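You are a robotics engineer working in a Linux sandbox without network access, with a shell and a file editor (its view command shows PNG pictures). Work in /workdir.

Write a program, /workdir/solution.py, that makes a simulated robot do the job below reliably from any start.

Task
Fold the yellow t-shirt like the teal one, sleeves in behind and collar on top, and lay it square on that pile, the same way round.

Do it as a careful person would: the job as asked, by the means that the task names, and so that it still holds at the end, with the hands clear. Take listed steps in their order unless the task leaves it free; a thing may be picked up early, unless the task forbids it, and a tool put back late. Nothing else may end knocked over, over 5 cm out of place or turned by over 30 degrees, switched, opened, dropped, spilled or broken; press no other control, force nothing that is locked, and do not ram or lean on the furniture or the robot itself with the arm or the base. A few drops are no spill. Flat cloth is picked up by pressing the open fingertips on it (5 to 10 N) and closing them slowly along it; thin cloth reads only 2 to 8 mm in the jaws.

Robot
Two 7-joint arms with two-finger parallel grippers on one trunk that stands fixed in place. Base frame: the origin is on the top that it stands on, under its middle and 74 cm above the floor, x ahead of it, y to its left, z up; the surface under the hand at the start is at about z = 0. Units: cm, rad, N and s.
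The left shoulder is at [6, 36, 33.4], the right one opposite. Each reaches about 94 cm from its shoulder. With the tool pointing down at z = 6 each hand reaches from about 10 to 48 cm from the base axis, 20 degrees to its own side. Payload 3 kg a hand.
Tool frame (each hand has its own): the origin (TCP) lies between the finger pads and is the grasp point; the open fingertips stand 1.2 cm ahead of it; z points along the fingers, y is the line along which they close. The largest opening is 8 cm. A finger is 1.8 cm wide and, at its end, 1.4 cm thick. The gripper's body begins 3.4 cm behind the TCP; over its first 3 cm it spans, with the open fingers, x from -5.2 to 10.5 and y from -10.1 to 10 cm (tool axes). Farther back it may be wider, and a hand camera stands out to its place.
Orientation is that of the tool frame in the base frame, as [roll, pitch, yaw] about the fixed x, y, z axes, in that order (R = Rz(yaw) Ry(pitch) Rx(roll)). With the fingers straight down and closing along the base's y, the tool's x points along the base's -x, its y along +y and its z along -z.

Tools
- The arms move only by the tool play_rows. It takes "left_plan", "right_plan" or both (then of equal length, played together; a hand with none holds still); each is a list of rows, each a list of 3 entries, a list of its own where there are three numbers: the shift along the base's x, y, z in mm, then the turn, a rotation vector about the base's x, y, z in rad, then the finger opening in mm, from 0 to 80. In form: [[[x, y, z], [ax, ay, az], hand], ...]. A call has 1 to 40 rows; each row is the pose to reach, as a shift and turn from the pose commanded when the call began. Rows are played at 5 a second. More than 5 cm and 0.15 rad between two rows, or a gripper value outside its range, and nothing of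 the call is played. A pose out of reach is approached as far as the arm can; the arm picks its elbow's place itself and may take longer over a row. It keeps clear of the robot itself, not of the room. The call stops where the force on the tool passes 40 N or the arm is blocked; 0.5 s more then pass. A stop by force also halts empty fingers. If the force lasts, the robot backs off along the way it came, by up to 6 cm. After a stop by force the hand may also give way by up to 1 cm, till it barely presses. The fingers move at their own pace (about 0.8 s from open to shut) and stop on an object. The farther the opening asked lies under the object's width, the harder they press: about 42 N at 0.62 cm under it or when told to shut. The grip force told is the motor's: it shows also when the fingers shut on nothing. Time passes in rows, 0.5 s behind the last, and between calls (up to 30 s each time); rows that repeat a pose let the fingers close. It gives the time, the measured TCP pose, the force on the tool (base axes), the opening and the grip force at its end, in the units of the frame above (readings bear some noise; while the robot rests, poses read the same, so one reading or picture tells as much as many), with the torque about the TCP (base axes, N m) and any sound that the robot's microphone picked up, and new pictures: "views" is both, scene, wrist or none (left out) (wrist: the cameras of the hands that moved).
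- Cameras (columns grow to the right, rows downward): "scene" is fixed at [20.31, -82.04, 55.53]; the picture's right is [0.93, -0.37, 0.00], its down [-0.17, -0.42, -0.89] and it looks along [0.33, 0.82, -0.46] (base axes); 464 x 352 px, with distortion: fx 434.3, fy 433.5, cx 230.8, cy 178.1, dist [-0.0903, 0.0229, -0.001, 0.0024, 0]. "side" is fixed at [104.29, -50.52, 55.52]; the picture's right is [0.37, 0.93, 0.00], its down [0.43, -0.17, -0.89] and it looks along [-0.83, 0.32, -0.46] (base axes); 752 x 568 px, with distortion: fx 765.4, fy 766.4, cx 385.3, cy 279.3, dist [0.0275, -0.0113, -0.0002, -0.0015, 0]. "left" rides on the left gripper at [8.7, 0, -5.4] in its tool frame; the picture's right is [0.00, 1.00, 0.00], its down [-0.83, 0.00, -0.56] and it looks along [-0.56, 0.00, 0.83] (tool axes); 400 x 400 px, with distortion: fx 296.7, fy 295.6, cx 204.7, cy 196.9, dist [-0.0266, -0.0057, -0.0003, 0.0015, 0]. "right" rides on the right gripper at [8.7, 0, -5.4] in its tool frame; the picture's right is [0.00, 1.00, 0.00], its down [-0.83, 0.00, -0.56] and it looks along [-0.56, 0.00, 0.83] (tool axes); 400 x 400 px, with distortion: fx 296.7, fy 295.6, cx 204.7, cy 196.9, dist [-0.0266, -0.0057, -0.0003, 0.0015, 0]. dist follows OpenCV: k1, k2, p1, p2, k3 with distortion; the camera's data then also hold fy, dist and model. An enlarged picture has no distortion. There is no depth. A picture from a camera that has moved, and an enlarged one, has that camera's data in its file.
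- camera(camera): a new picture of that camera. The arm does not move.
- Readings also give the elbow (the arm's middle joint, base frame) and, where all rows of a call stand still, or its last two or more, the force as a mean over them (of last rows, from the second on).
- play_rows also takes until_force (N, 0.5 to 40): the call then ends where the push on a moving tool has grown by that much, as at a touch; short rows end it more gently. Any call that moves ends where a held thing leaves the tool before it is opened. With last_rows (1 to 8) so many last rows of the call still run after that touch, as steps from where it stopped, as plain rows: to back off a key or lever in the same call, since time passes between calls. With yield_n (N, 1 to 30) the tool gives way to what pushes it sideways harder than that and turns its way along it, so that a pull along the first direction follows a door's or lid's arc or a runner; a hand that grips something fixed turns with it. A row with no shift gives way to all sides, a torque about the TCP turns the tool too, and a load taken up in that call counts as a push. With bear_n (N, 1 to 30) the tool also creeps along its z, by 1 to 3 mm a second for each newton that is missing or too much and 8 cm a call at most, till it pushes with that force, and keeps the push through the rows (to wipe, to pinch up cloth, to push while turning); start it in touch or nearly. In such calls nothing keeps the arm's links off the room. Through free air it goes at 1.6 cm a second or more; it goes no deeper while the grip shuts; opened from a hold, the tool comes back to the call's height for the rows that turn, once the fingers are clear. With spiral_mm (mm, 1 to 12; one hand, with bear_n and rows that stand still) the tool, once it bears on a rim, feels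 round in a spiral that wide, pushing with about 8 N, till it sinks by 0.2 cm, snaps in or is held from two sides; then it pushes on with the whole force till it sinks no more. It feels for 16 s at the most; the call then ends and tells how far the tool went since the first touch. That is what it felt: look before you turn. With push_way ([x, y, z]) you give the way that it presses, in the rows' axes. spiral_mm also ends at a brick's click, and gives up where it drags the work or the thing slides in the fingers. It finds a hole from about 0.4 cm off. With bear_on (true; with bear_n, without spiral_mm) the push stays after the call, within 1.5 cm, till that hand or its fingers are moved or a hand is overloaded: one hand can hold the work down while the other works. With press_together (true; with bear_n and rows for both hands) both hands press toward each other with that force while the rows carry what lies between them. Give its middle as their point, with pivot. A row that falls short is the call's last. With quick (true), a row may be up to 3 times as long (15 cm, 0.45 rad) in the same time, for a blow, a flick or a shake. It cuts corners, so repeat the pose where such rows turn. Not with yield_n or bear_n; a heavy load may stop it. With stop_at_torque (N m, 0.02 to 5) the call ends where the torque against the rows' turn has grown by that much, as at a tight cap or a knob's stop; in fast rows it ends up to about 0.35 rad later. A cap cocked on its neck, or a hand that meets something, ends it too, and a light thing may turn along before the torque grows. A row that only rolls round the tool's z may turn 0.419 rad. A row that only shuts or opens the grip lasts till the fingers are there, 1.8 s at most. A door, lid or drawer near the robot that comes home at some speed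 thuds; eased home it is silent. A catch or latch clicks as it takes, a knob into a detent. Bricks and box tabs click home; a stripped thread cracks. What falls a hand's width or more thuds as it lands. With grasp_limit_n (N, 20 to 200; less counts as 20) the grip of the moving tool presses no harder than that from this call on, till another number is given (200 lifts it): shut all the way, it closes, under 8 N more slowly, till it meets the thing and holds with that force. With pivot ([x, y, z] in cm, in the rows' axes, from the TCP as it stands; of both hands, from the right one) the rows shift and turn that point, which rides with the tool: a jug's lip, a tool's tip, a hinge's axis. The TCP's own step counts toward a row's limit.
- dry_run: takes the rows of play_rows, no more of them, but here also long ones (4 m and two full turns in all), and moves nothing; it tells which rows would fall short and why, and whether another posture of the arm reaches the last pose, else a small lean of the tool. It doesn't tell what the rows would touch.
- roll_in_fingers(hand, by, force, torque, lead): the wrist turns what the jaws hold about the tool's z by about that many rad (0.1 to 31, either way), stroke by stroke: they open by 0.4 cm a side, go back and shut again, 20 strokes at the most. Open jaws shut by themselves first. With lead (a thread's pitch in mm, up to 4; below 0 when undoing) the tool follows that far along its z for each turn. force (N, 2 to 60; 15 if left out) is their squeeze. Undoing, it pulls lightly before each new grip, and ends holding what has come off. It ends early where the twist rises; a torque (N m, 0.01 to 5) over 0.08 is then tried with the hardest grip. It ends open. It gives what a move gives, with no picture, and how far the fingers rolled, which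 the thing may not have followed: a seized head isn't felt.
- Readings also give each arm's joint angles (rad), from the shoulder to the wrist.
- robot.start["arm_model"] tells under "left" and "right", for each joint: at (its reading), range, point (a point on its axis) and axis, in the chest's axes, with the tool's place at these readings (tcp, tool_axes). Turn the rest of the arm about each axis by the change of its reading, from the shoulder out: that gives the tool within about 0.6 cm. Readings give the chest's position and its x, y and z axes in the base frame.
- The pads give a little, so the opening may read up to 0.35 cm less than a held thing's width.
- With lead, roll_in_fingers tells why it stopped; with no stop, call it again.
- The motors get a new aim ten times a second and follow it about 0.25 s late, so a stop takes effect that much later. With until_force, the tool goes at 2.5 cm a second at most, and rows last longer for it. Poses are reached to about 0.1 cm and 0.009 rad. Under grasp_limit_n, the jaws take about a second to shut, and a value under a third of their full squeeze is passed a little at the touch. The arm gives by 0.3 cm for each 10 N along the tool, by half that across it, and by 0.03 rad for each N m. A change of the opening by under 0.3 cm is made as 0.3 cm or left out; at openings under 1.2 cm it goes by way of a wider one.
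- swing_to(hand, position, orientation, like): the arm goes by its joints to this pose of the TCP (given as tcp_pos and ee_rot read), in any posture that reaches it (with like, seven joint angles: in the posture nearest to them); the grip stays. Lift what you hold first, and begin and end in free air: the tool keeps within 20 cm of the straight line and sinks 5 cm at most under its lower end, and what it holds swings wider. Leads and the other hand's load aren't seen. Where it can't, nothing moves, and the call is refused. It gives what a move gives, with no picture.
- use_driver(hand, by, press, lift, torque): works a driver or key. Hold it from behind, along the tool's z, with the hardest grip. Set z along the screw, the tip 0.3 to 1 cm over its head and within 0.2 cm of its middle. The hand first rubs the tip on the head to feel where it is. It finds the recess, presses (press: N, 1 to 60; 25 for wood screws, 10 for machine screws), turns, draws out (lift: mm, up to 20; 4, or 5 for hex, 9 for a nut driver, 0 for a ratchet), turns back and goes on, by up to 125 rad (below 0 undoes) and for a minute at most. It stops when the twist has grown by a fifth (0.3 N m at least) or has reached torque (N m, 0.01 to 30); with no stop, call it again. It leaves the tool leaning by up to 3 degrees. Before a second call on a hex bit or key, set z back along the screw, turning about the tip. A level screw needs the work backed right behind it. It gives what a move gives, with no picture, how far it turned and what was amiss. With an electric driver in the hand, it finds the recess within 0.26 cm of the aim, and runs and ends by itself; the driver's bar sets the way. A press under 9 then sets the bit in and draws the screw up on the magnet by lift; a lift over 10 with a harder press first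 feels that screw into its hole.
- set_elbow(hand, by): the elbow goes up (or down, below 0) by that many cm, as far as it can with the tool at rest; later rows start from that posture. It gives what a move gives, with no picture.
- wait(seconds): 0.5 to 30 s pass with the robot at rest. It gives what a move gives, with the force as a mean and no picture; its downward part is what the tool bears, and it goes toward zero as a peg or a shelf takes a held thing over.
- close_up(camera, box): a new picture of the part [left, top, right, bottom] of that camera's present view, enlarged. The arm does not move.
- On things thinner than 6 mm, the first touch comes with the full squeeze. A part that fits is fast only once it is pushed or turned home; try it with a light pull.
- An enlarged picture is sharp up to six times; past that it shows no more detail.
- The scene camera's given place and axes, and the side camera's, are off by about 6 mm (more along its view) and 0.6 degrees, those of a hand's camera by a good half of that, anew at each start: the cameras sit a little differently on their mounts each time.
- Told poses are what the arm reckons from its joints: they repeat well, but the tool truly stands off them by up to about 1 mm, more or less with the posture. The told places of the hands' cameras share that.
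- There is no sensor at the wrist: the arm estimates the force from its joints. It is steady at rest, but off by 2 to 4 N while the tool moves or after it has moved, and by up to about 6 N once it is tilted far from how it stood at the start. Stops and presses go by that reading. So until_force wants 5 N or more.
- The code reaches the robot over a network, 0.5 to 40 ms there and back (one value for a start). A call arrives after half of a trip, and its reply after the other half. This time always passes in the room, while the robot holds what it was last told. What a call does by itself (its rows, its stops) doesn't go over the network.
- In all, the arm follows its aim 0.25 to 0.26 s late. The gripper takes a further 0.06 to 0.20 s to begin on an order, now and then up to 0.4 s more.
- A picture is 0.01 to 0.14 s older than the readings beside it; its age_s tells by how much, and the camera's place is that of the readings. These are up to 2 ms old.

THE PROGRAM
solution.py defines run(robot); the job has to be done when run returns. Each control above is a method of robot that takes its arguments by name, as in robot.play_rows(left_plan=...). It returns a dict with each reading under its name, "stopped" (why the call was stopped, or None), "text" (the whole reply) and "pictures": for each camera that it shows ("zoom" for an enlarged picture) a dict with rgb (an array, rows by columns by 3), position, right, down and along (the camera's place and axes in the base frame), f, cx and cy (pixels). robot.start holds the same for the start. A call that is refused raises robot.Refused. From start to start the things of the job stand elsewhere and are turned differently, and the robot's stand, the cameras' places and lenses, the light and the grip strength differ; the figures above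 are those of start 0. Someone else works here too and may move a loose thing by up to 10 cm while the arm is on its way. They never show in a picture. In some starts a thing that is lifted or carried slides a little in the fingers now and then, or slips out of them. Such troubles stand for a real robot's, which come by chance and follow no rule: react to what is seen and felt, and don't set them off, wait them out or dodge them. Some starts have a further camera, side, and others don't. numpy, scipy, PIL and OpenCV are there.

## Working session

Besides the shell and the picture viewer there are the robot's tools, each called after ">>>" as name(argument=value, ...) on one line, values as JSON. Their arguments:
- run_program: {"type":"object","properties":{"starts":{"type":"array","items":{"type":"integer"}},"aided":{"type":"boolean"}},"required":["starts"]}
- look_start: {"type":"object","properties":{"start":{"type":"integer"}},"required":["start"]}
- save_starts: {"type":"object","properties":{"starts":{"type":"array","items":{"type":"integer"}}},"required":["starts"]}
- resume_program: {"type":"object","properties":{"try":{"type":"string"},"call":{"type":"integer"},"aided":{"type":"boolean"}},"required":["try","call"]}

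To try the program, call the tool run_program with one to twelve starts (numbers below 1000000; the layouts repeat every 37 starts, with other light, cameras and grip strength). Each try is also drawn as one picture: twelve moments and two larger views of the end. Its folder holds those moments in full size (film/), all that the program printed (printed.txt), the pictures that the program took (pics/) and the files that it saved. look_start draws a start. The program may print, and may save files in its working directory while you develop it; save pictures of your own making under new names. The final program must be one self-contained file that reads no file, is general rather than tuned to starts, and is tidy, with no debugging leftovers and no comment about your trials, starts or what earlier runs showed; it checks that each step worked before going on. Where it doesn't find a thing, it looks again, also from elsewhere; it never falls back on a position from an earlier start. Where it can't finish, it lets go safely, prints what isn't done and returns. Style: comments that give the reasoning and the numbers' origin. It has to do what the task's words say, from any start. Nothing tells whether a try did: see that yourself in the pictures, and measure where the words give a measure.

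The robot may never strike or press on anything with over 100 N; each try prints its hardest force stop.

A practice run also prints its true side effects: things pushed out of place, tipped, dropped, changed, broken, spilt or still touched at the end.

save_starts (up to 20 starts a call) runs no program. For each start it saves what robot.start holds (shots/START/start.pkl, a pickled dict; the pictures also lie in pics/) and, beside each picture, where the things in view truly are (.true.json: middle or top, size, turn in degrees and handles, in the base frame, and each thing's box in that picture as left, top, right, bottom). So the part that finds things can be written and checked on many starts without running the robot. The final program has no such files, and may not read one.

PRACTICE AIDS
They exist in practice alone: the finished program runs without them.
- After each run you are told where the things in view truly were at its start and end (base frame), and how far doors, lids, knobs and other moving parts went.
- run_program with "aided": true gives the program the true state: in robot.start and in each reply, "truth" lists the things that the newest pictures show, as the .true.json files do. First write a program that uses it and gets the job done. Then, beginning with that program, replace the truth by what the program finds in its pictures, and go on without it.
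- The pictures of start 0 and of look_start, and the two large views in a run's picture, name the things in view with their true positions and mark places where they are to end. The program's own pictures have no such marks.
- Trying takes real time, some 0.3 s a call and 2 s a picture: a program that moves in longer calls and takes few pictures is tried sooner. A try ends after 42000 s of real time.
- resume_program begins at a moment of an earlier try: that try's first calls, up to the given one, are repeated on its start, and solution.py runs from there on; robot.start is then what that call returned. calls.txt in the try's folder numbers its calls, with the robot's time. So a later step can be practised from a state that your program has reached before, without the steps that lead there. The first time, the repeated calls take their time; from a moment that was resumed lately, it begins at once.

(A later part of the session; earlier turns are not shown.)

View /workdir/tmp/a.png

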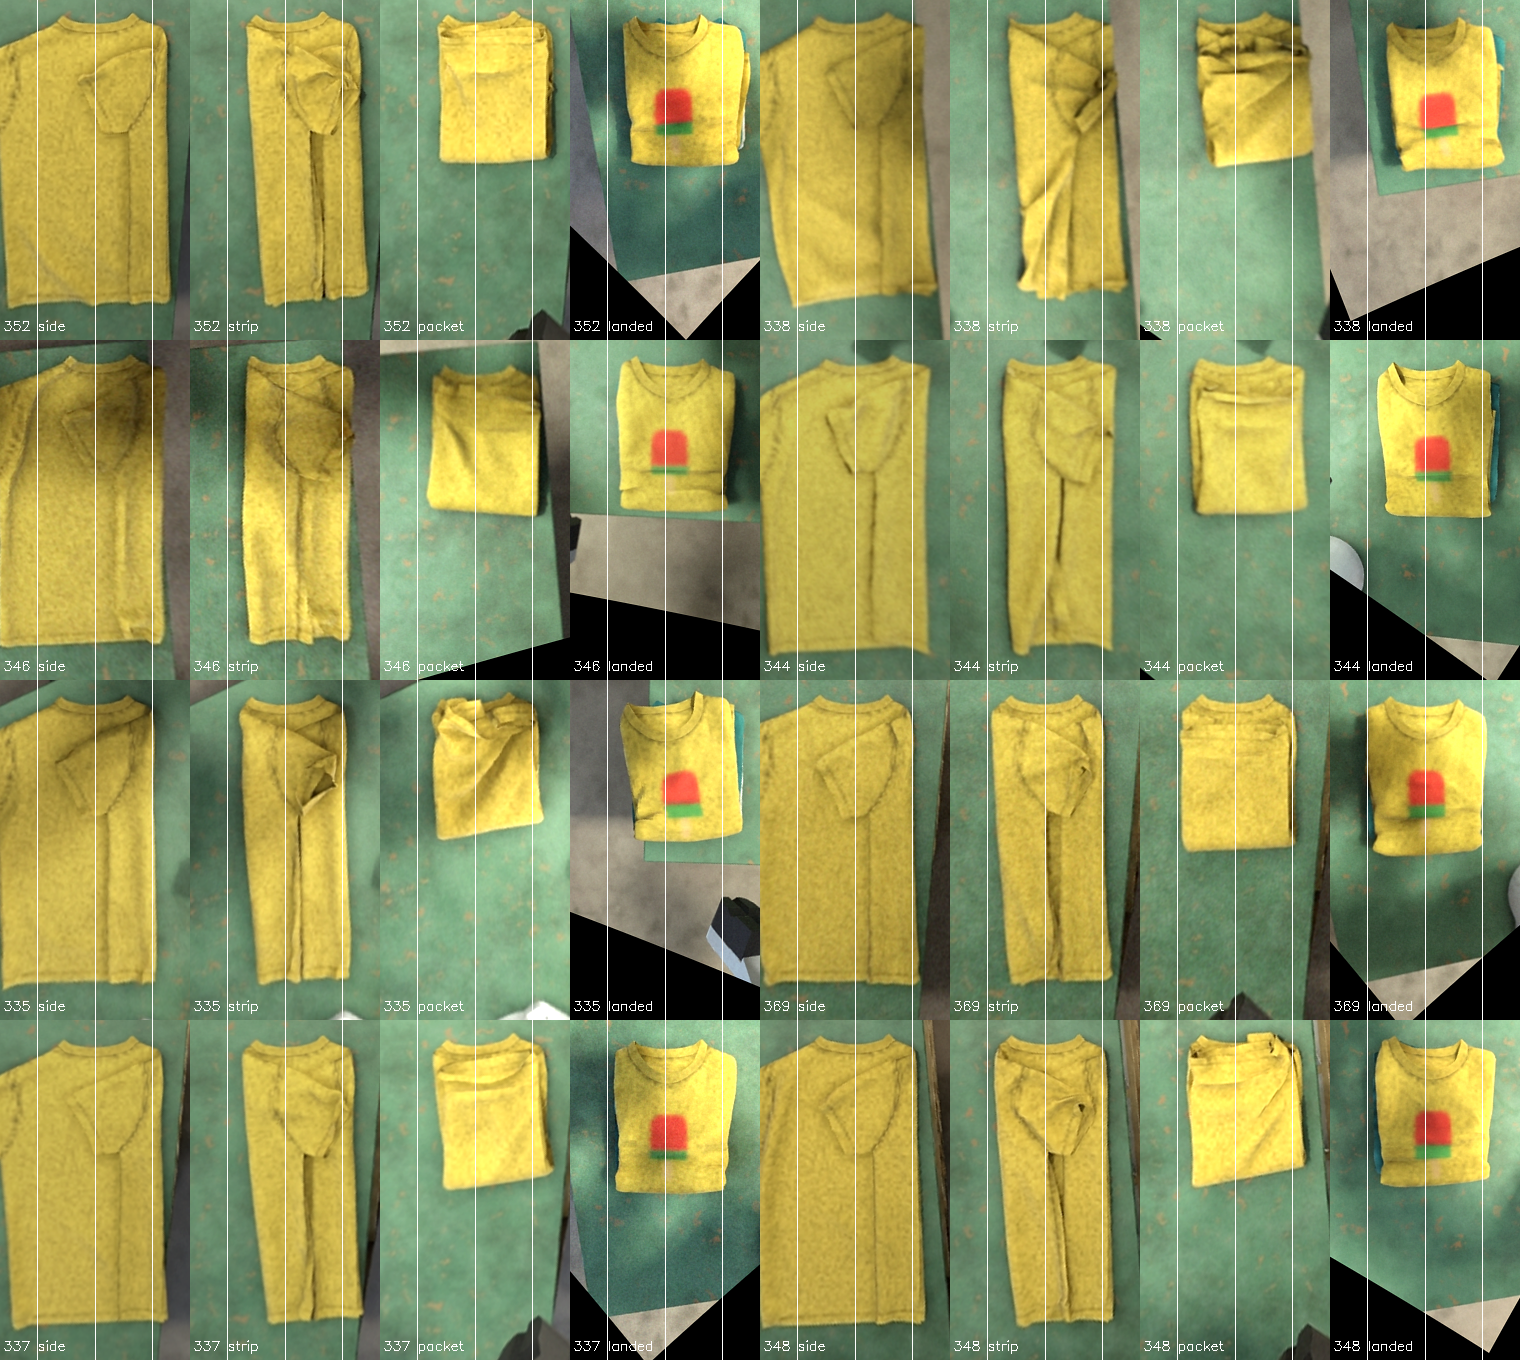

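```bash
cd /workdir; f=runs/032_start351/log.txt; n=$(grep -n '^packet size' $f | head -1 | cut -d: -f1); sed -n "$n,+22p" $f | sed -E 's/real=[0-9]+ //' | cut -c1-330; echo ...; sed -n "$n,\$p" $f | grep -E '^   (dry|clash|refused|swing)' | sed -E 's/[-0-9.]+/N/g' | cut -c1-150 | sort | uniq -c | sort -rn | head; echo; f=runs/032_start344/log.txt;  n=$(grep -n '^packet size' $f | head -1 | cut -d: -f1); sed -n "$n,+16p" $f | sed -E 's/real=[0-9]+ //' | cut -c1-330
```

```text
packet size [17.18, 21.19] sides [8.5, 8.6, 8.3, 8.3, 8.5, 8.4] [-8.5, -8.5, -8.6, -8.5, -8.4, -8.5] ends [10.5, 10.3, 9.4, 9.5, 10.2, 10.2, 9.2] [-10.3, -10.5, -10.5, -10.5, -10.4, -10.1, -10.0]
m67 t=212.0 rows=swing l:[36.6, 45.5, 42.0, -0.5, -0.0, -0.0] F[1.3, -0.6, -1.0] w7.98 e0 q[-0.3,-0.8,-0.0,2.5,-0.0,1.4,-0.8]  
m68 t=215.9 rows=swing r:[15.2, -59.7, 16.7, -2.3, 0.1, 0.5] F[2.6, 0.4, -0.5] w8.0 e0 q[-1.3,-0.3,-0.1,2.8,0.2,1.1,0.8]  
   dry right stop 2 of 6 [14.3, -49.5, 2.0, -2.3, 0.1, 0.5] ["the arm would meet the robot's body; short by 0.3 cm and 0.0 rad"]
   dry right stop 2 of 6 [14.3, -49.5, 2.0, -2.3, 0.1, 0.5] ["the arm would meet the robot's body; short by 0.3 cm and 0.0 rad"]
   dry right stop 2 of 6 [14.3, -49.5, 2.0, -2.3, 0.1, 0.5] ["the arm would meet the robot's body; short by 0.3 cm and 0.0 rad"]
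   dry right stop 2 of 6 [14.3, -49.5, 2.0, -2.3, 0.1, 0.5] ["the arm would meet the robot's body; short by 0.3 cm and 0.0 rad"]
   dry right stop 2 of 6 [14.3, -49.5, 2.0, -2.3, 0.1, 0.5] ["the arm would meet the robot's body; short by 0.3 cm and 0.0 rad"]
   dry right stop 2 of 6 [14.3, -49.5, 2.0, -2.3, 0.1, 0.5] ["the arm would meet the robot's body; short by 0.3 cm and 0.0 rad"]
   dry right stop 2 of 6 [14.3, -49.5, 2.0, -2.3, 0.1, 0.5] ["the arm would meet the robot's body; short by 0.3 cm and 0.0 rad"]
   dry right stop 2 of 6 [14.3, -49.5, 2.0, -2.3, 0.1, 0.5] ["the arm would meet the robot's body; short by 0.3 cm and 0.0 rad"]
   dry right stop 2 of 6 [14.3, -49.5, 2.0, -2.3, 0.1, 0.5] ["the arm would meet the robot's body; short by 0.3 cm and 0.0 rad"]
   dry right stop 2 of 6 [14.3, -49.5, 2.0, -2.3, 0.1, 0.5] ["the arm would meet the robot's body; short by 0.3 cm and 0.0 rad"]
   dry right stop 2 of 6 [14.3, -49.5, 2.0, -2.3, 0.1, 0.5] ["the arm would meet the robot's body; short by 0.3 cm and 0.0 rad"]
m69 t=217.2 rows=swing r:[19.3, -59.7, 16.7, -2.3, 0.1, 0.5] F[2.4, -0.8, 0.5] w8.0 e1 q[-1.0,-0.3,-0.2,2.8,0.2,1.1,0.9]  
   dry right stop 3 of 6 [16.4, -47.6, 2.0, -2.3, 0.1, 0.5] ["the arm would meet the robot's body; short by 3.2 cm and 0.0 rad"]
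   dry right stop 3 of 6 [16.4, -47.6, 2.0, -2.3, 0.1, 0.5] ["the arm would meet the robot's body; short by 3.2 cm and 0.0 rad"]
   dry right stop 3 of 6 [16.4, -47.6, 2.0, -2.3, 0.1, 0.5] ["the arm would meet the robot's body; short by 3.2 cm and 0.0 rad"]
   dry right stop 3 of 6 [16.4, -47.6, 2.0, -2.3, 0.1, 0.5] ["the arm would meet the robot's body; short by 3.2 cm and 0.0 rad"]
   dry right stop 3 of 6 [16.4, -47.6, 2.0, -2.3, 0.1, 0.5] ["the arm would meet the robot's body; short by 3.2 cm and 0.0 rad"]
   dry right stop 3 of 6 [16.4, -47.6, 2.0, -2.3, 0.1, 0.5] ["the arm would meet the robot's body; short by 3.2 cm and 0.0 rad"]
   dry right stop 3 of 6 [16.4, -47.6, 2.0, -2.3, 0.1, 0.5] ["the arm would meet the robot's body; short by 3.2 cm and 0.0 rad"]
   dry right stop 3 of 6 [16.4, -47.6, 2.0, -2.3, 0.1, 0.5] ["the arm would meet the robot's body; short by 3.2 cm and 0.0 rad"]
...
    113    dry right stop N of N [N, N, N, N, N, N] ["the arm would meet the robot's body; short by N cm and N rad"]
     60    dry left stop N of N [N, N, N, N, N, N] ['the arm would meet the other arm; short by N cm and N rad']

packet size [16.63, 22.11] sides [8.1, 8.1, 8.0, 8.1, 8.1, 8.2] [-8.2, -8.1, -8.0, -7.9, -8.3, -8.4] ends [10.3, 11.0, 10.9, 10.3, 10.4, 10.9, 9.8] [-10.4, -10.9, -11.1, -11.1, -11.0, -11.0, -10.8]
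m78 t=248.0 rows=swing l:[36.6, 45.5, 42.0, -0.5, 0.0, -0.0] F[-0.5, 1.0, 0.8] w7.99 e0 q[-0.3,-0.8,-0.0,2.5,-0.0,1.4,-0.8]  
m79 t=251.9 rows=swing r:[16.5, -62.3, 16.7, -2.4, 0.1, 0.5] F[0.8, -0.2, 0.8] w7.99 e0 q[-1.3,-0.2,-0.1,2.8,0.3,1.1,0.9]  
plan cost 17.92 extra 0.83 tries 0 swings 1
PUSH right [0.0, 18.0] lean 0.53 yaw -3.14 at [-0.66, -12.69]
m80 t=254.3 rows=9 r:[16.1, -52.4, 2.1, -2.4, 0.1, 0.5] F[-0.5, -1.4, 0.8] w0.0 e2 q[-1.2,0.2,0.1,3.0,0.7,0.5,0.5]  
m81 t=257.0 rows=11 r:[28.9, -39.7, 2.1, -2.4, 0.1, 0.5] F[-3.3, -2.2, 5.3] w0.0 e4 q[-0.9,0.2,0.6,2.9,1.4,0.4,0.6]  
m82 t=258.7 rows=4 r:[26.4, -46.6, 12.4, -2.4, 0.1, 0.5] F[-0.4, 0.1, -0.3] w7.99 e11 q[-1.5,-0.5,0.9,3.0,1.0,1.0,0.8]  
m83 t=261.9 rows=swing r:[41.0, -34.4, 36.6, -0.9, -0.4, 0.5] F[-0.5, -1.3, 0.3] w7.99 e2 q[0.1,-0.4,-0.2,2.3,0.3,1.6,0.7]  
   pile 0.12 ([-1.1, 0.2], np.float64(6.5))
PUSHED PICS 133
PUSHED TRUTH [[16.8, -2.3, 1.7], [16.7, -8.5, 1.0], [21.8, -0.8, 0.6], [18.1, -13.4, 1.5]] neck [14.0, -1.6, 0.2] open 0.26 top 4.0 corners [[27.6, -20.3, 1.1], [35.9, -6.7, 1.9], [15.8, 3.7, 0.2], [9.6, -10.2, 1.3]]
PUSHED TEAL [37.9, -30.3, 3.1] -39.0
PUSHED TEALW [37.5, -29.7, 1.0] -42.0
m84 t=264.7 rows=swing l:[25.3, 13.8, 49.8, -1.7, 0.0, 0.1] F[0.6, 1.2, 1.2] w7.99 e1 q[0.9,-0.8,0.0,2.3,-0.1,1.7,-0.8]  
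m85 t=267.9 rows=swing r:[25.0, -24.7, 49.1, 1.7, 0.0, -0.2] F[0.5, 2.0, -0.6] w7.99 e2 q[0.6,-1.0,0.1,2.5,-0.1,1.8,-1.1]  
LOOK packet PICS 137
```

```bash
cd /workdir; for s in 354 335; do f=runs/032_start$s/log.txt; echo == $s;  n=$(grep -n '^strip collar' $f | head -1 | cut -d: -f1); m=$(grep -n '^TRANSFER' $f | head -1 | cut -d: -f1); sed -n "$n,${m}p" $f | grep -v -E 'TRUTH|TEAL|PICS|^     \|' | sed -E 's/real=[0-9]+ //; s/ e[0-9]+ q\[[^]]*\]//g; s/ F\[[^]]*\]//g' | cut -c1-200 | awk '/^   (dry|clash|swing)/{k++; if(k>3) next} !/^   (dry|clash|swing)/{if(k>3)print "   ...",k; k=0} {print}' | head -75; done
```

```text
== 354
strip collar 0.21 [-0.83, 0.4] -0.01 edges [[7.8, 7.8, 7.9, 8.0, 8.1, 8.1, 8.2, 8.0, 8.1, 8.0, 8.2, 8.6], [7.5, 7.8, 8.0, 8.1, 8.3, 8.3, 8.3, 8.2, 8.1, 8.2, 8.3, 8.3]] bottom [-43.3, -43.39]
m56 t=180.0 rows=swing l:[33.6, 4.3, 17.0, -2.2, -0.3, -0.3] w7.96  
m57 t=182.5 rows=swing r:[18.3, -11.2, 17.8, 0.9, -0.2, -0.2] w7.97  
   dry left stop 4 of 7 [44.3, -18.0, 12.7, -2.2, -0.3, -0.3] ['joint 1, 2 at its end (1 is at the shoulder); short by 1.7 cm and 0.07 rad']
   dry left stop 5 of 7 [45.9, -19.2, 9.3, -2.2, 0.1, -0.3] ['joint 1, 2 at its end (1 is at the shoulder); short by 2.1 cm and 0.105 rad']
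   dry left stop 4 of 7 [44.1, -17.7, 12.7, -2.2, 0.2, -0.2] ['joint 1, 2 at its end (1 is at the shoulder); short by 2.7 cm and 0.105 rad']
   ... 23
m58 t=185.2 rows=swing l:[29.6, 11.3, 17.0, -2.2, -0.3, -0.3] w7.96  
m59 t=186.2 rows=swing r:[20.4, -7.8, 17.8, 0.9, -0.2, -0.2] w7.97  
   dry left stop 4 of 7 [41.5, -15.9, 14.2, -2.2, -0.3, -0.1] ['joint 1 at its end (1 is at the shoulder); short by 3.1 cm and 0.105 rad']
   dry left stop 4 of 7 [40.6, -15.0, 14.6, -2.2, 0.1, -0.2] ['joint 1 at its end (1 is at the shoulder); short by 0.3 cm and 0.017 rad']
   dry left stop 5 of 7 [45.9, -19.2, 9.3, -2.2, 0.1, -0.4] ['joint 1, 2 at its end (1 is at the shoulder); short by 1.6 cm and 0.087 rad']
   ... 12
m60 t=188.2 rows=swing l:[31.7, 8.6, 17.0, -2.7, -0.4, -0.2] w7.96  
m61 t=189.2 rows=swing r:[18.3, -11.2, 17.8, 0.9, -0.2, -0.2] w7.97  
   dry left stop 5 of 7 [45.6, -18.9, 9.8, -2.7, 0.1, -0.4] ['joint 1, 2 at its end (1 is at the shoulder); short by 1.6 cm and 0.105 rad']
   dry left stop 4 of 7 [42.4, -16.4, 13.6, -2.7, 0.1, -0.2] ['joint 1 at its end (1 is at the shoulder); short by 2.4 cm and 0.105 rad']
   dry left stop 4 of 7 [42.8, -16.8, 13.4, -2.7, -0.3, -0.2] ['joint 1 at its end (1 is at the shoulder); short by 2.0 cm and 0.122 rad']
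   ... 23
plan cost 3.98 extra 0.0 tries 58 swings 5
m62 t=192.8 rows=8 l:[23.6, 1.8, 9.7, -2.2, -0.3, -0.3] w5.46 r:[12.0, -9.2, 10.2, 1.9, 0.1, -0.3] w5.47  
   still 0.04 0.0
   still 0.0 0.0
m63 t=194.2 rows=4 l:[21.4, -1.2, 2.0, -2.2, -0.3, -0.3] w3.96 r:[13.0, -11.7, 2.0, 1.9, 0.1, -0.3] w3.98  
m64 t=196.8 rows=4 l:[21.4, -1.1, 1.5, -2.2, -0.3, -0.3] w0.15 r:[13.0, -11.7, 1.8, 1.9, 0.1, -0.3] w0.34 {'bear_n': 8, 'push_way': [0, 0, -1]} 
REPINCH ['left'] [0.15]
m65 t=198.2 rows=2 l:[22.0, -0.3, 3.6, -2.2, -0.3, -0.3] w3.96  
m66 t=199.4 rows=3 l:[21.6, -1.0, 3.0, -2.2, -0.3, -0.3] w3.96 ERR1.2  
m67 t=200.1 rows=1 l:[21.6, -1.0, 3.1, -2.2, -0.3, -0.3] w3.96 ERR1.2 {'bear_n': 8, 'push_way': [0, 0, -1]} 
m68 t=200.8 rows=1 l:[21.6, -1.0, 3.1, -2.2, -0.3, -0.3] w3.96 ERR1.2 {'bear_n': 8, 'push_way': [0, 0, -1]} 
m69 t=202.1 rows=1 l:[21.6, -1.0, 3.1, -2.2, -0.3, -0.3] w0.0 ERR1.2 {'bear_n': 8, 'push_way': [0, 0, -1]} 
m70 t=202.8 rows=1 l:[21.6, -1.0, 3.1, -2.2, -0.3, -0.3] w0.0 ERR1.2 {'bear_n': 8, 'push_way': [0, 0, -1]} 
REPINCH ['left'] [0.0]
m71 t=204.3 rows=2 l:[22.2, -0.2, 5.4, -2.2, -0.3, -0.3] w4.0  
m72 t=205.2 rows=2 l:[21.4, -1.2, 3.4, -2.2, -0.2, -0.3] w4.0  
m73 t=206.0 rows=1 l:[21.4, -1.1, 3.3, -2.2, -0.3, -0.3] w4.0 ERR1.4  
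m74 t=206.7 rows=1 l:[21.4, -1.2, 3.3, -2.2, -0.3, -0.3] w4.0 ERR1.4 {'bear_n': 8, 'push_way': [0, 0, -1]} 
m75 t=207.4 rows=1 l:[21.4, -1.1, 3.3, -2.2, -0.3, -0.3] w4.0 ERR1.4 {'bear_n': 8, 'push_way': [0, 0, -1]} 
m76 t=208.7 rows=1 l:[21.4, -1.1, 3.3, -2.2, -0.3, -0.3] w0.0 ERR1.4 {'bear_n': 8, 'push_way': [0, 0, -1]} 
m77 t=209.4 rows=1 l:[21.4, -1.1, 3.3, -2.2, -0.3, -0.3] w0.0 ERR1.4 {'bear_n': 8, 'push_way': [0, 0, -1]} 
SETBACK a pinch caught nothing
m78 t=211.5 rows=1 l:[21.4, -1.1, 3.3, -2.2, -0.3, -0.3] w3.2 r:[13.0, -11.7, 1.9, 1.9, 0.1, -0.3] w3.23  
m79 t=213.1 rows=3 l:[24.2, 2.7, 14.2, -2.2, -0.3, -0.3] w8.01 r:[11.7, -8.4, 13.0, 1.9, 0.1, -0.3] w8.01  
m80 t=215.8 rows=swing l:[37.4, 3.1, 50.6, -1.4, 0.0, 0.0] w8.01  
m81 t=218.4 rows=swing r:[38.3, -36.0, 48.4, 1.2, -0.1, -0.3] w8.01  
   pile inf None
area 680 print 0.0
strip collar 0.18 [-0.89, 0.15] 0.02 edges [[7.6, 7.8, 8.0, 8.1, 8.1, 8.1, 8.1, 8.2, 8.0, 8.1, 8.2, 8.3], [7.2, 7.9, 8.0, 8.1, 8.1, 8.2, 8.1, 8.3, 8.4, 8.4, 8.3, 8.3]] bottom [-42.61, -42.9]
m82 t=221.4 rows=swing l:[32.1, 3.3, 17.0, -2.2, -0.2, -0.3] w8.01  
m83 t=223.8 rows=swing r:[18.1, -11.6, 17.7, 1.0, -0.2, -0.2] w8.01  
   dry left stop 4 of 7 [42.5, -17.5, 12.2, -2.2, -0.3, -0.3] ['joint 1, 2 at its end (1 is at the shoulder); short by 1.1 cm and 0.052 rad']
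   dry left stop 5 of 7 [44.1, -18.6, 9.0, -2.2, 0.1, -0.4] ['joint 1, 2 at its end (1 is at the shoulder); short by 1.4 cm and 0.07 rad']
   dry left stop 5 of 7 [45.1, -19.2, 6.9, -2.2, 0.3, -0.4] ['joint 1, 2 at its end (1 is at the shoulder); short by 1.2 cm and 0.0 rad']
   ... 23
m84 t=226.4 rows=swing l:[33.7, 5.6, 23.4, -2.2, -0.2, -0.3] w8.01  
m85 t=227.3 rows=swing r:[16.1, -8.2, 17.8, 1.0, -0.2, -0.2] w8.01  
   dry left stop 5 of 7 [43.7, -18.4, 9.5, -2.2, 0.3, -0.2] ['joint 1, 2 at its end (1 is at the shoulder); short by 1.9 cm and 0.122 rad']
   dry left stop 4 of 7 [38.3, -14.6, 14.4, -2.2, -0.3, -0.1] ['joint 1 at its end (1 is at the shoulder); short by 0.7 cm and 0.017 rad']
   dry left stop 5 of 7 [45.2, -19.4, 6.9, -2.2, 0.2, -0.3] ['joint 1, 2 at its end (1 is at the shoulder); short by 3.4 cm and 0.087 rad']
   ... 12
m86 t=229.2 rows=swing l:[32.1, 3.2, 17.0, -2.2, -0.2, -0.3] w8.01  
m87 t=230.3 rows=swing r:[21.3, -13.4, 24.5, 1.0, -0.2, -0.2] w8.01  
   dry left stop 5 of 7 [44.1, -18.6, 9.0, -2.2, 0.1, -0.4] ['joint 1, 2 at its end (1 is at the shoulder); short by 0.3 cm and 0.017 rad']
   dry left stop 0 of 7 [20.5, 1.2, 9.7, -1.7, -0.0, -0.4] ['joint 1 at its end (1 is at the shoulder); short by 0.9 cm and 0.035 rad']
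   dry left stop 5 of 7 [43.7, -18.4, 9.5, -2.2, 0.3, -0.2] ['joint 1, 2 at its end (1 is at the shoulder); short by 1.8 cm and 0.122 rad']
   ... 12
m88 t=232.4 rows=swing l:[33.0, 8.8, 23.4, -2.7, -0.4, -0.2] w8.01  
m89 t=233.3 rows=swing r:[19.3, -9.9, 24.5, 1.0, -0.2, -0.3] w8.01  
   dry left stop 4 of 7 [39.6, -15.5, 13.7, -2.7, -0.4, -0.2] ['joint 1 at its end (1 is at the shoulder); short by 2.6 cm and 0.0 rad']
   dry left stop 4 of 7 [40.6, -16.1, 13.1, -2.7, 0.1, -0.2] ['joint 1 at its end (1 is at the shoulder); short by 1.0 cm and 0.052 rad']
   dry left stop 5 of 7 [43.7, -18.3, 9.5, -2.7, 0.1, -0.4] ['joint 1, 2 at its end (1 is at the shoulder); short by 0.7 cm and 0.052 rad']
   ... 12
m90 t=235.2 rows=swing l:[30.4, 7.6, 17.1, -2.7, -0.4, -0.2] w8.01  
m91 t=236.2 rows=swing r:[18.1, -11.6, 17.8, 1.0, -0.2, -0.2] w8.01  
   dry left stop 4 of 7 [40.6, -16.1, 13.1, -2.7, 0.1, -0.2] ['joint 1 at its end (1 is at the shoulder); short by 1.0 cm and 0.052 rad']
== 335
strip collar 0.15 [-0.79, 0.42] 0.02 edges [[7.4, 7.5, 7.4, 7.3, 7.4, 7.3, 7.4, 7.4, 7.5, 7.7, 8.0, 8.2], [7.0, 7.0, 7.2, 7.4, 7.5, 7.7, 8.0, 8.1, 7.9, 7.9, 7.7, 7.6]] bottom [-43.47, -43.67]
m68 t=200.3 rows=swing l:[35.7, 23.8, 17.0, -3.2, -0.4, 0.0] w8.0  
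m69 t=202.8 rows=swing r:[16.7, 17.5, 18.3, 1.4, 0.0, 0.1] w8.0  
   clash ('left', 'right') stop 1
m70 t=204.7 rows=swing l:[34.6, 30.3, 23.4, -3.2, -0.4, 0.0] w8.0  
m71 t=207.1 rows=swing r:[19.2, 8.4, 17.0, -0.6, -0.3, 0.2] w8.0  
   clash ('left', 'right') stop 0
   dry left stop 1 of 7 [22.6, 24.3, 5.6, -3.2, -0.4, 0.0] ["the arm would meet the robot's body; short by 1.1 cm and 0.0 rad"]
   dry left stop 1 of 7 [22.6, 24.3, 5.6, -3.2, -0.4, 0.0] ["the arm would meet the robot's body; short by 1.1 cm and 0.0 rad"]
   ... 5
m72 t=208.6 rows=swing l:[37.0, 18.8, 23.4, -3.7, -0.3, 0.2] w8.0  
m73 t=210.7 rows=swing r:[15.8, 17.9, 18.4, 0.9, 0.1, 0.1] w8.0  
   clash ('left', 'right') stop 1
   clash ('left', 'right') stop 1
   dry right stop 0 of 7 [9.9, 19.3, 11.5, 0.0, 0.0, 0.0] ['the arm would meet the other arm; short by 4.0 cm and 0.0 rad']
   ... 4
m74 t=212.2 rows=swing l:[31.7, 30.7, 17.0, -3.2, -0.4, 0.0] w8.0  
m75 t=214.3 rows=swing r:[19.2, 8.4, 17.0, -0.6, -0.3, 0.2] w8.0  
   clash ('left', 'right') stop 0
   clash ('left', 'right') stop 0
   swing refused left [32.9, 12.0, 23.4, -3.7, -0.3, 0.2] it found no way there; nothing moved
m76 t=216.6 rows=swing r:[11.1, 16.1, 18.5, -0.1, -0.0, -0.0] w8.0  
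m77 t=218.1 rows=swing l:[32.8, 12.0, 23.4, -3.7, -0.3, 0.2] w8.0  
   dry right stop 0 of 7 [9.1, 19.5, 10.5, -0.1, 0.0, 0.0] ['the arm would meet the other arm; short by 2.1 cm and 0.0 rad']
m78 t=219.5 rows=swing l:[29.7, 27.2, 17.0, -3.2, -0.4, 0.0] w8.0  
m79 t=221.1 rows=swing r:[21.5, 6.7, 23.4, -0.6, -0.3, 0.2] w8.0  
   clash ('left', 'right') stop 0
   swing refused left [32.9, 12.0, 23.4, -3.7, -0.3, 0.2] it found no way there; nothing moved
m80 t=222.7 rows=swing r:[11.1, 16.0, 18.5, -0.1, 0.0, -0.0] w8.0  
m81 t=224.2 rows=swing l:[32.9, 11.9, 23.4, -3.7, -0.3, 0.2] w8.0  
   dry right stop 0 of 7 [9.1, 19.5, 10.5, -0.1, 0.0, 0.0] ['the arm would meet the other arm; short by 2.3 cm and 0.0 rad']
SETBACK the arms have no way for the next step
m82 t=228.0 rows=swing l:[28.0, 14.6, 49.7, -1.6, 0.0, 0.1] w8.0  
m83 t=232.4 rows=swing r:[27.9, -23.8, 49.1, 1.6, 0.0, -0.2] w8.0  
   pile inf None
area 647 print 0.0
strip collar 0.15 [-0.9, 0.85] 0.02 edges [[7.3, 7.4, 7.4, 7.3, 7.3, 7.4, 7.4, 7.4, 7.4, 7.6, 8.0, 8.3], [7.0, 7.0, 7.1, 7.4, 7.6, 7.8, 7.9, 7.9, 7.9, 8.0, 7.8, 7.7]] bottom [-43.46, -43.68]
m84 t=236.6 rows=swing l:[35.7, 23.6, 17.0, -3.2, -0.4, 0.0] w8.0  
m85 t=239.4 rows=swing r:[16.7, 17.4, 18.4, 1.4, 0.0, 0.1] w8.0  
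   clash ('left', 'right') stop 1
m86 t=240.4 rows=swing l:[31.7, 30.6, 17.0, -3.2, -0.4, 0.0] w8.0  
m87 t=243.0 rows=swing r:[21.6, 6.7, 23.5, -0.6, -0.3, 0.2] w8.0  
   clash ('left', 'right') stop 0
   dry left stop 1 of 7 [22.6, 24.2, 5.6, -3.2, -0.4, 0.0] ["the arm would meet the robot's body; short by 1.0 cm and 0.0 rad"]
   dry left stop 1 of 7 [22.6, 24.2, 5.6, -3.2, -0.4, 0.0] ["the arm would meet the robot's body; short by 1.0 cm and 0.0 rad"]
   ... 5
m88 t=245.4 rows=swing l:[36.8, 18.9, 23.4, -3.7, -0.3, 0.2] w8.0  
m89 t=247.2 rows=swing r:[15.8, 17.9, 18.4, 0.9, 0.1, 0.1] w8.0  
   clash ('left', 'right') stop 1
m90 t=249.3 rows=swing l:[31.7, 30.5, 17.0, -3.2, -0.4, 0.0] w8.0  
m91 t=250.8 rows=swing r:[16.8, 17.5, 18.3, 1.4, 0.0, 0.1] w8.0  
   clash ('left', 'right') stop 1
   swing refused left [30.9, 22.3, 23.4, -3.7, -0.3, 0.2] it found no way there; nothing moved
m92 t=253.7 rows=swing r:[13.1, 12.5, 18.6, -0.1, 0.0, -0.0] w8.0  
m93 t=255.8 rows=swing l:[30.8, 22.4, 23.4, -3.7, -0.3, 0.2] w8.0  
   dry right stop 0 of 7 [9.1, 19.4, 10.5, -0.1, 0.0, 0.0] ['the arm would meet the other arm; short by 0.7 cm and 0.0 rad']
m94 t=256.9 rows=swing l:[32.6, 26.9, 23.4, -3.2, -0.4, 0.0] w8.0  
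m95 t=259.8 rows=swing r:[16.8, 17.5, 18.4, 1.4, 0.0, 0.1] w8.0  
   clash ('left', 'right') stop 1
   dry right stop 0 of 7 [10.1, 19.2, 11.5, 0.5, 0.0, 0.0] ['the arm would meet the other arm; short by 2.1 cm and 0.0 rad']
   swing refused left [30.9, 22.3, 23.4, -3.7, -0.3, 0.2] it found no way there; nothing moved
m96 t=262.7 rows=swing r:[13.1, 12.5, 18.5, -0.1, 0.0, 0.0] w8.0  
m97 t=263.8 rows=swing l:[30.9, 22.3, 23.4, -3.7, -0.3, 0.2] w8.0  
   dry right stop 0 of 7 [9.1, 19.4, 10.5, -0.1, 0.0, 0.0] ['the arm would meet the other arm; short by 1.0 cm and 0.0 rad']
m98 t=265.1 rows=swing l:[32.6, 20.0, 23.4, -3.2, -0.4, 0.0] w8.0  
m99 t=267.8 rows=swing r:[12.8, 17.4, 18.4, 1.4, 0.0, 0.1] w8.0  
   clash ('left', 'right') stop 1
SETBACK the arms have no way for the next step
m100 t=271.2 rows=swing l:[28.0, 14.6, 49.7, -1.6, 0.0, 0.1] w8.0  
m101 t=273.8 rows=swing r:[28.0, -23.8, 49.0, 1.6, 0.0, -0.2] w8.0  
   pile inf None
area 648 print 0.0
strip collar 0.14 [-0.85, 0.86] 0.02 edges [[7.4, 7.5, 7.4, 7.3, 7.3, 7.3, 7.3, 7.4, 7.4, 7.7, 8.0, 8.3], [7.0, 7.0, 7.2, 7.4, 7.6, 7.8, 7.8, 8.1, 8.0, 8.0, 7.8, 7.6]] bottom [-43.7, -43.67]
m102 t=277.9 rows=swing l:[35.7, 23.5, 17.1, -3.3, -0.4, 0.0] w8.0  
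m103 t=280.7 rows=swing r:[16.6, 17.6, 18.4, 1.4, 0.0, 0.1] w8.0  
```

```bash
cd /workdir && cat build.sh && wc -l dev/*.py && cat dev/a_core.py dev/log.py dev/b_arms.py
```

```text
#!/bin/sh
cd /workdir; cat dev/a_core.py dev/log.py dev/b_arms.py dev/c_plan.py dev/d_shirt.py dev/e_see.py dev/f_moves.py dev/g_job.py > solution.py
for f in "$@"; do cat dev/$f.py >> solution.py; done
   135 dev/a_core.py
    75 dev/air.py
   127 dev/b_arms.py
    46 dev/base0.py
   169 dev/c_plan.py
   296 dev/d_shirt.py
    26 dev/dry.py
   221 dev/e_see.py
   230 dev/f_moves.py
   378 dev/g_job.py
    28 dev/log.py
    66 dev/x10.py
    19 dev/x11.py
    32 dev/x12.py
    90 dev/x13.py
    53 dev/x14.py
    43 dev/x15.py
    39 dev/x16.py
    39 dev/x17.py
    62 dev/x2.py
    27 dev/x3.py
   209 dev/x4.py
   189 dev/x5.py
   334 dev/x6.py
    18 dev/x7.py
    40 dev/x7a.py
    43 dev/x8.py
    20 dev/x9.py
  3054 total
import collections
import itertools
import re

import cv2
import numpy as np
from scipy import ndimage, optimize
from scipy.spatial.transform import Rotation

HANDS = ('left', 'right')
OTHER = {'left': 'right', 'right': 'left'}
SIDE = {'left': 1, 'right': -1}
BASE = {'left': np.array([6.0, 36.0]), 'right': np.array([6.0, -36.0])}
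CAMERA_AT = np.array([8.7, 0.0, -5.4])
CAMERA_SLANT = 0.594
TABLE_TINT = np.array([0.78, 1, 0.78])


def unit(angle):
    return np.stack([np.cos(angle), np.sin(angle)], -1)


def bearing(v):
    return np.arctan2(v[..., 1], v[..., 0])


def wrap(angle):
    return (angle + np.pi) % (2 * np.pi) - np.pi


def length(v):
    return np.linalg.norm(v, axis=-1)


def direction(v):
    return v / (length(v)[..., None] + 1e-9)


def project(pic, points):
    d = points - np.asarray(pic['position'])
    depth = d @ np.asarray(pic['along'])
    ahead = depth > 1
    depth = np.where(ahead, depth, 1)
    x, y = d @ np.asarray(pic['right']) / depth, d @ np.asarray(pic['down']) / depth
    r2 = x * x + y * y
    k1, k2, p1, p2, k3 = pic.get('dist', np.zeros(5))
    radial = 1 + r2 * (k1 + r2 * (k2 + r2 * k3))
    u = pic['f'] * (x * radial + 2 * p1 * x * y + p2 * (r2 + 2 * x * x)) + pic['cx']
    v = pic.get('fy', pic['f']) * (y * radial + p1 * (r2 + 2 * y * y) + 2 * p2 * x * y) + pic['cy']
    good = ahead & (r2 < 1.5)
    return np.where(good, u, -99).astype(np.float32), np.where(good, v, -99).astype(np.float32)


def hsv(rgb):
    return cv2.split(cv2.cvtColor(cv2.GaussianBlur(rgb, (0, 0), 0.8).astype(np.float32) / 255, cv2.COLOR_RGB2HSV))


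def is_yellow(rgb):
    h, s, v = hsv(rgb)
    return (h > 33) & (h < 66) & (s > 0.48) & (v > 0.08)


def is_teal(rgb):
    h, s, v = hsv(rgb)
    return (h > 164) & (h < 200) & (s > 0.33) & (v > 0.12)


def is_table(rgb):
    h, s, v = hsv(rgb)
    return (h > 62) & (h < 152) & (s > 0.1) & (s < 0.5) & (v > 0.1)


def balanced(pic, gains):
    return dict(pic, rgb=(pic['rgb'] * gains).round().astype(np.uint8))


def colour_gains(pic, table_points):
    u, v = project(pic, table_points)
    seen = (np.minimum(u, v) > 0) & (u < pic['rgb'].shape[1]) & (v < pic['rgb'].shape[0])
    samples, gains = pic['rgb'][v[seen].astype(int), u[seen].astype(int)], np.ones(3)
    for _ in range(2):
        if len(samples) > 40:
            gains = TABLE_TINT / np.median((samples + 1.0) / (samples[:, 1:2] + 1.0), axis=0)
            gains /= gains.max()
        samples = pic['rgb'][is_table(balanced(pic, gains)['rgb'])]
    return gains


class Grid:
    def __init__(self, centre, half, step):
        self.step = step
        self.origin = np.asarray(centre[:2], float) - half
        self.n = int(2 * half / step)
        self.xy = self.origin + step * np.moveaxis(np.indices((self.n, self.n)), 0, -1)

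    def sample(self, pic, image, z, outside=0):
        u, v = project(pic, np.dstack([self.xy, np.full((self.n, self.n), z)]))
        return cv2.remap(image.astype(np.float32), u, v, cv2.INTER_LINEAR, borderValue=outside)

    def read(self, field, xy):
        index = np.moveaxis((xy - self.origin) / self.step, -1, 0)
        return ndimage.map_coordinates(field, index.reshape(2, -1), order=1, mode='nearest').reshape(xy.shape[:-1])


def largest(mask):
    labels, count = ndimage.label(mask)
    if not count:
        return mask
    return labels == 1 + np.argmax(np.bincount(labels.ravel())[1:])


def find_table(pics):
    grid = Grid((25, 0), 95, 1.0)
    score = np.zeros((grid.n, grid.n))
    for pic in pics:
        rgb = pic['rgb']
        top = is_table(rgb) | is_yellow(rgb) | is_teal(rgb)
        h, s, v = hsv(rgb)
        vote = np.where(top, 1.0, np.where((s > 0.1) & (h < 45), -1.0, -0.3))
        score += grid.sample(pic, vote, 0.0)
    score = np.clip(score, -1, 1)
    seen = score != 0
    xy, score = grid.xy[seen], score[seen]
    best = (-np.inf,)
    for angle in np.radians(np.arange(0, 90)):
        ways = unit(angle + np.arange(4) * np.pi / 2)
        along = np.rint(xy @ ways.T).astype(int)
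        edges = np.full(4, 30)
        for k in list(range(4)) * 3:
            inside = (np.delete(along, k, 1) <= np.delete(edges, k)).all(1)
            gain = np.cumsum(np.bincount(along[inside, k].clip(0), score[inside]))
            edges[k] = np.argmax(gain)
        if gain.max() > best[0]:
            best = (gain.max(), ways, edges.astype(float))
    return best[1], best[2]


import os, time, json
class Log:
    def __init__(s): s.f=open('log.txt','a'); s.t0=time.time(); s.n=0
    def __call__(s,*a): print(*[np.round(x,2).tolist() if isinstance(x,(np.ndarray,float,np.floating)) else x for x in a],file=s.f,flush=True)
    def call(s,arms,last,count,opt):
        l=arms.reading; s.n+=1
        o=[f"m{s.n} t={l['time_s']:.1f} real={time.time()-s.t0:.0f} rows={count}"]
        for h,p in last.items():
            e=length(arms.now(h)[:3]-p[:3])
            o.append(f"{h[0]}:{np.round(arms.now(h)[:6],1).tolist()} F{l[h+'_force']} w{l[h+'_width']}"+(f' ERR{e:.1f}' if e>0.6 else '')+f" e{length(links(h,arms.now(h))[0][ELBOW]-l[h+'_elbow']):.0f} q{np.round(l.get(h+'_joint angles',[0]),1).tolist()}".replace(', ',','))
        s(*o,opt or '', l['stopped'] or '')
        for line in l['text'].split('\n'):
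            if line and not any(line.startswith(k) for k in ('time_s','left_','right_','chest','left joints','right joints','stopped','stops so far')): s('     |',line[:300])
    def truth(s,rep,tag=''):
        s(tag,'PICS',sorted(f[:3] for f in os.listdir('pics'))[-1] if os.path.isdir('pics') else '')
        for t in rep.get('truth',[]):
            if 'yellow' in t['name']: s(tag,'TRUTH',t['own_corners'],'neck',t['neck'],'open',t['lies_open'],'top',t['top_z'],'corners',t['corners'])
            elif 'teal' in t['name'] or 'white' in t['name']: s(tag,'TEAL' if 'teal' in t['name'] else 'TEALW',t['centre'],t.get('yaw'))
    def shot(s,arms,tag,*cameras):
        for c in cameras:
            try: rep=arms.robot.camera(camera=c)
            except arms.robot.Refused: pass
        s.truth(rep,tag)
LOG=Log()
START=int(os.getcwd().split('start')[-1].split('_')[0]) if 'start' in os.getcwd() else -1
FORCE={}


def pose(xy, z, yaw, lean=(0, 0), grip=0):
    return np.array([xy[0], xy[1], z, yaw, lean[0], lean[1], grip], float)


def changed(p, z=None, grip=None):
    p = np.array(p, float)
    p[2] = p[2] if z is None else z
    p[6] = p[6] if grip is None else grip
    return p


def attitude(p):
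    tip = np.stack([p[..., 5], -p[..., 4], 0 * p[..., 4]], -1)
    return Rotation.from_rotvec(tip) * Rotation.from_euler('z', p[..., 3]) * Rotation.from_euler('y', np.pi)


def shifted(p, by):
    return p + np.pad(by, (0, 7 - len(by)))


def backed(p, by, grip=None):
    return changed(shifted(p, attitude(p).apply([0, 0, -by])), grip=grip)


def middle_yaw(hand, xy):
    return bearing(xy[..., :2] - BASE[hand]) - SIDE[hand] * 0.785


def camera_pose(at, target, yaw=None):
    d = np.append(target, 0) - at
    yaw = bearing(d) if yaw is None else yaw
    p = pose(at, at[2], yaw, direction(d[:2]) * np.arctan2(length(d[:2]), -d[2]) - CAMERA_SLANT * unit(yaw), 80)
    return shifted(p, -attitude(p).apply(CAMERA_AT))


class Arms:
    def __init__(self, robot):
        self.robot = robot
        self.reading = robot.start
        self.grip = {h: 10 * min(self.width(h), 8.0) for h in HANDS}

    def width(self, hand):
        return self.reading[hand + '_width']

    def now(self, hand):
        place = np.array(self.reading[hand + '_tcp_pos'])
        turn = Rotation.from_euler('xyz', self.reading[hand + '_ee_rot'])
        z = turn.apply([0, 0, 1])
        lean = direction(z[:2]) * np.arctan2(length(z[:2]), -z[2])
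        x = (Rotation.from_rotvec([-lean[1], lean[0], 0]) * turn).apply([-1, 0, 0])
        middle = middle_yaw(hand, place)
        return pose(place, place[2], middle + wrap(bearing(x) - middle), lean, self.grip[hand])

    def steps(self, stops):
        at = {h: self.now(h) for h in HANDS if any(h in stop for stop in stops)}
        steps, ends = [], []
        for stop in stops:
            goal = {h: stop.get(h, at[h]) for h in at}
            count = max(max(5 * length(goal[h][:3] - at[h][:3]) / stop.get('speed', 23), length(goal[h][3:6] - at[h][3:6]) / 0.13) for h in at)
            for t in np.linspace(0, 1, 1 + max(1, int(np.ceil(count - 1e-6))))[1:]:
                steps.append({h: changed(at[h] + t * (goal[h] - at[h]), grip=goal[h][6]) for h in at})
            at = goal
            ends.append(len(steps) - 1)
        return steps, ends

    def plans(self, steps):
        plans = {}
        for hand in steps[0]:
            start, path = self.now(hand), np.array([step[hand] for step in steps])
            turns = (attitude(path) * attitude(start).inv()).as_rotvec()
            for before, turn in zip(turns, turns[1:]):
                other_way = turn - 2 * np.pi * direction(turn)
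                if length(other_way - before) < length(turn - before):
                    turn[:] = other_way
            plans[hand + '_plan'] = [[(10 * (p - start)[:3]).tolist(), turn.tolist(), float(p[6])] for p, turn in zip(path, turns)]
        return plans

    def move(self, *stops, views='none', **options):
        steps, misses = self.steps(stops)[0], 0
        while steps:
            turned = [max(length(step[h][3:6] - steps[0][h][3:6]) for h in step) for step in steps[:40]]
            count = int(np.argmax(np.append(turned, 9) > 2.5))
            self.reading = self.robot.play_rows(**self.plans(steps[:count]), views=views if count == len(steps) else 'none', **options)
            short = re.search(r'as far as the arm can: row (\d+)', self.reading['text'])
            done = int(short[1]) if short else count
            last, steps = steps[done - 1], steps[done:]
            self.grip.update({h: p[6] for h, p in last.items()})
            LOG.call(self, last, done, options)
            misses += bool(short)
            if self.reading['stopped'] or misses > 3 or short and max(length(self.now(h)[:3] - p[:3]) for h, p in last.items()) > 3:
                return False
            if short and steps:
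                steps = self.steps(steps)[0]
        return True

    def first_miss(self, stops):
        steps, ends = self.steps(stops)
        keep = np.union1d(ends, np.linspace(0, len(steps) - 1, 40 - len(stops)).round().astype(int))
        try:
            text = self.robot.dry_run(**self.plans([steps[i] for i in keep]))['text']
        except self.robot.Refused as why:
            LOG('   refused', why)
            return list(steps[0]), len(stops) - 1
        misses = sorted((int(row), hand) for hand, row in re.findall(r'(left|right) hand would fall short: row (\d+)', text))
        if not misses:
            return None
        row, hand = misses[0]
        LOG('   dry', hand, 'stop', int(np.searchsorted(ends, keep[row - 1])), 'of', len(stops), steps[keep[row - 1]][hand][:6].round(1), re.findall(r'\(row \d+: ([^;]*; [^;]*)', text)[:1])
        return [hand], int(np.searchsorted(ends, keep[row - 1]))

    def swing(self, hand, p):
        if length(p[:3] - self.now(hand)[:3]) < 0.5 and length(p[3:6] - self.now(hand)[3:6]) < 0.03:
            return True
        try:
            self.reading = self.robot.swing_to(hand=hand, position=p[:3].tolist(), orientation=attitude(p).as_euler('xyz').tolist(), like=posture(hand, p))
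        except self.robot.Refused as why:
            LOG('   swing refused', hand, p[:6].round(1), why)
            return False
        LOG.call(self, {hand: p}, 'swing', '')
        return not self.reading['stopped']

    def picture(self, camera):
        reply = self.robot.camera(camera=camera)
        LOG.last = reply
        return reply['pictures'][camera]
```

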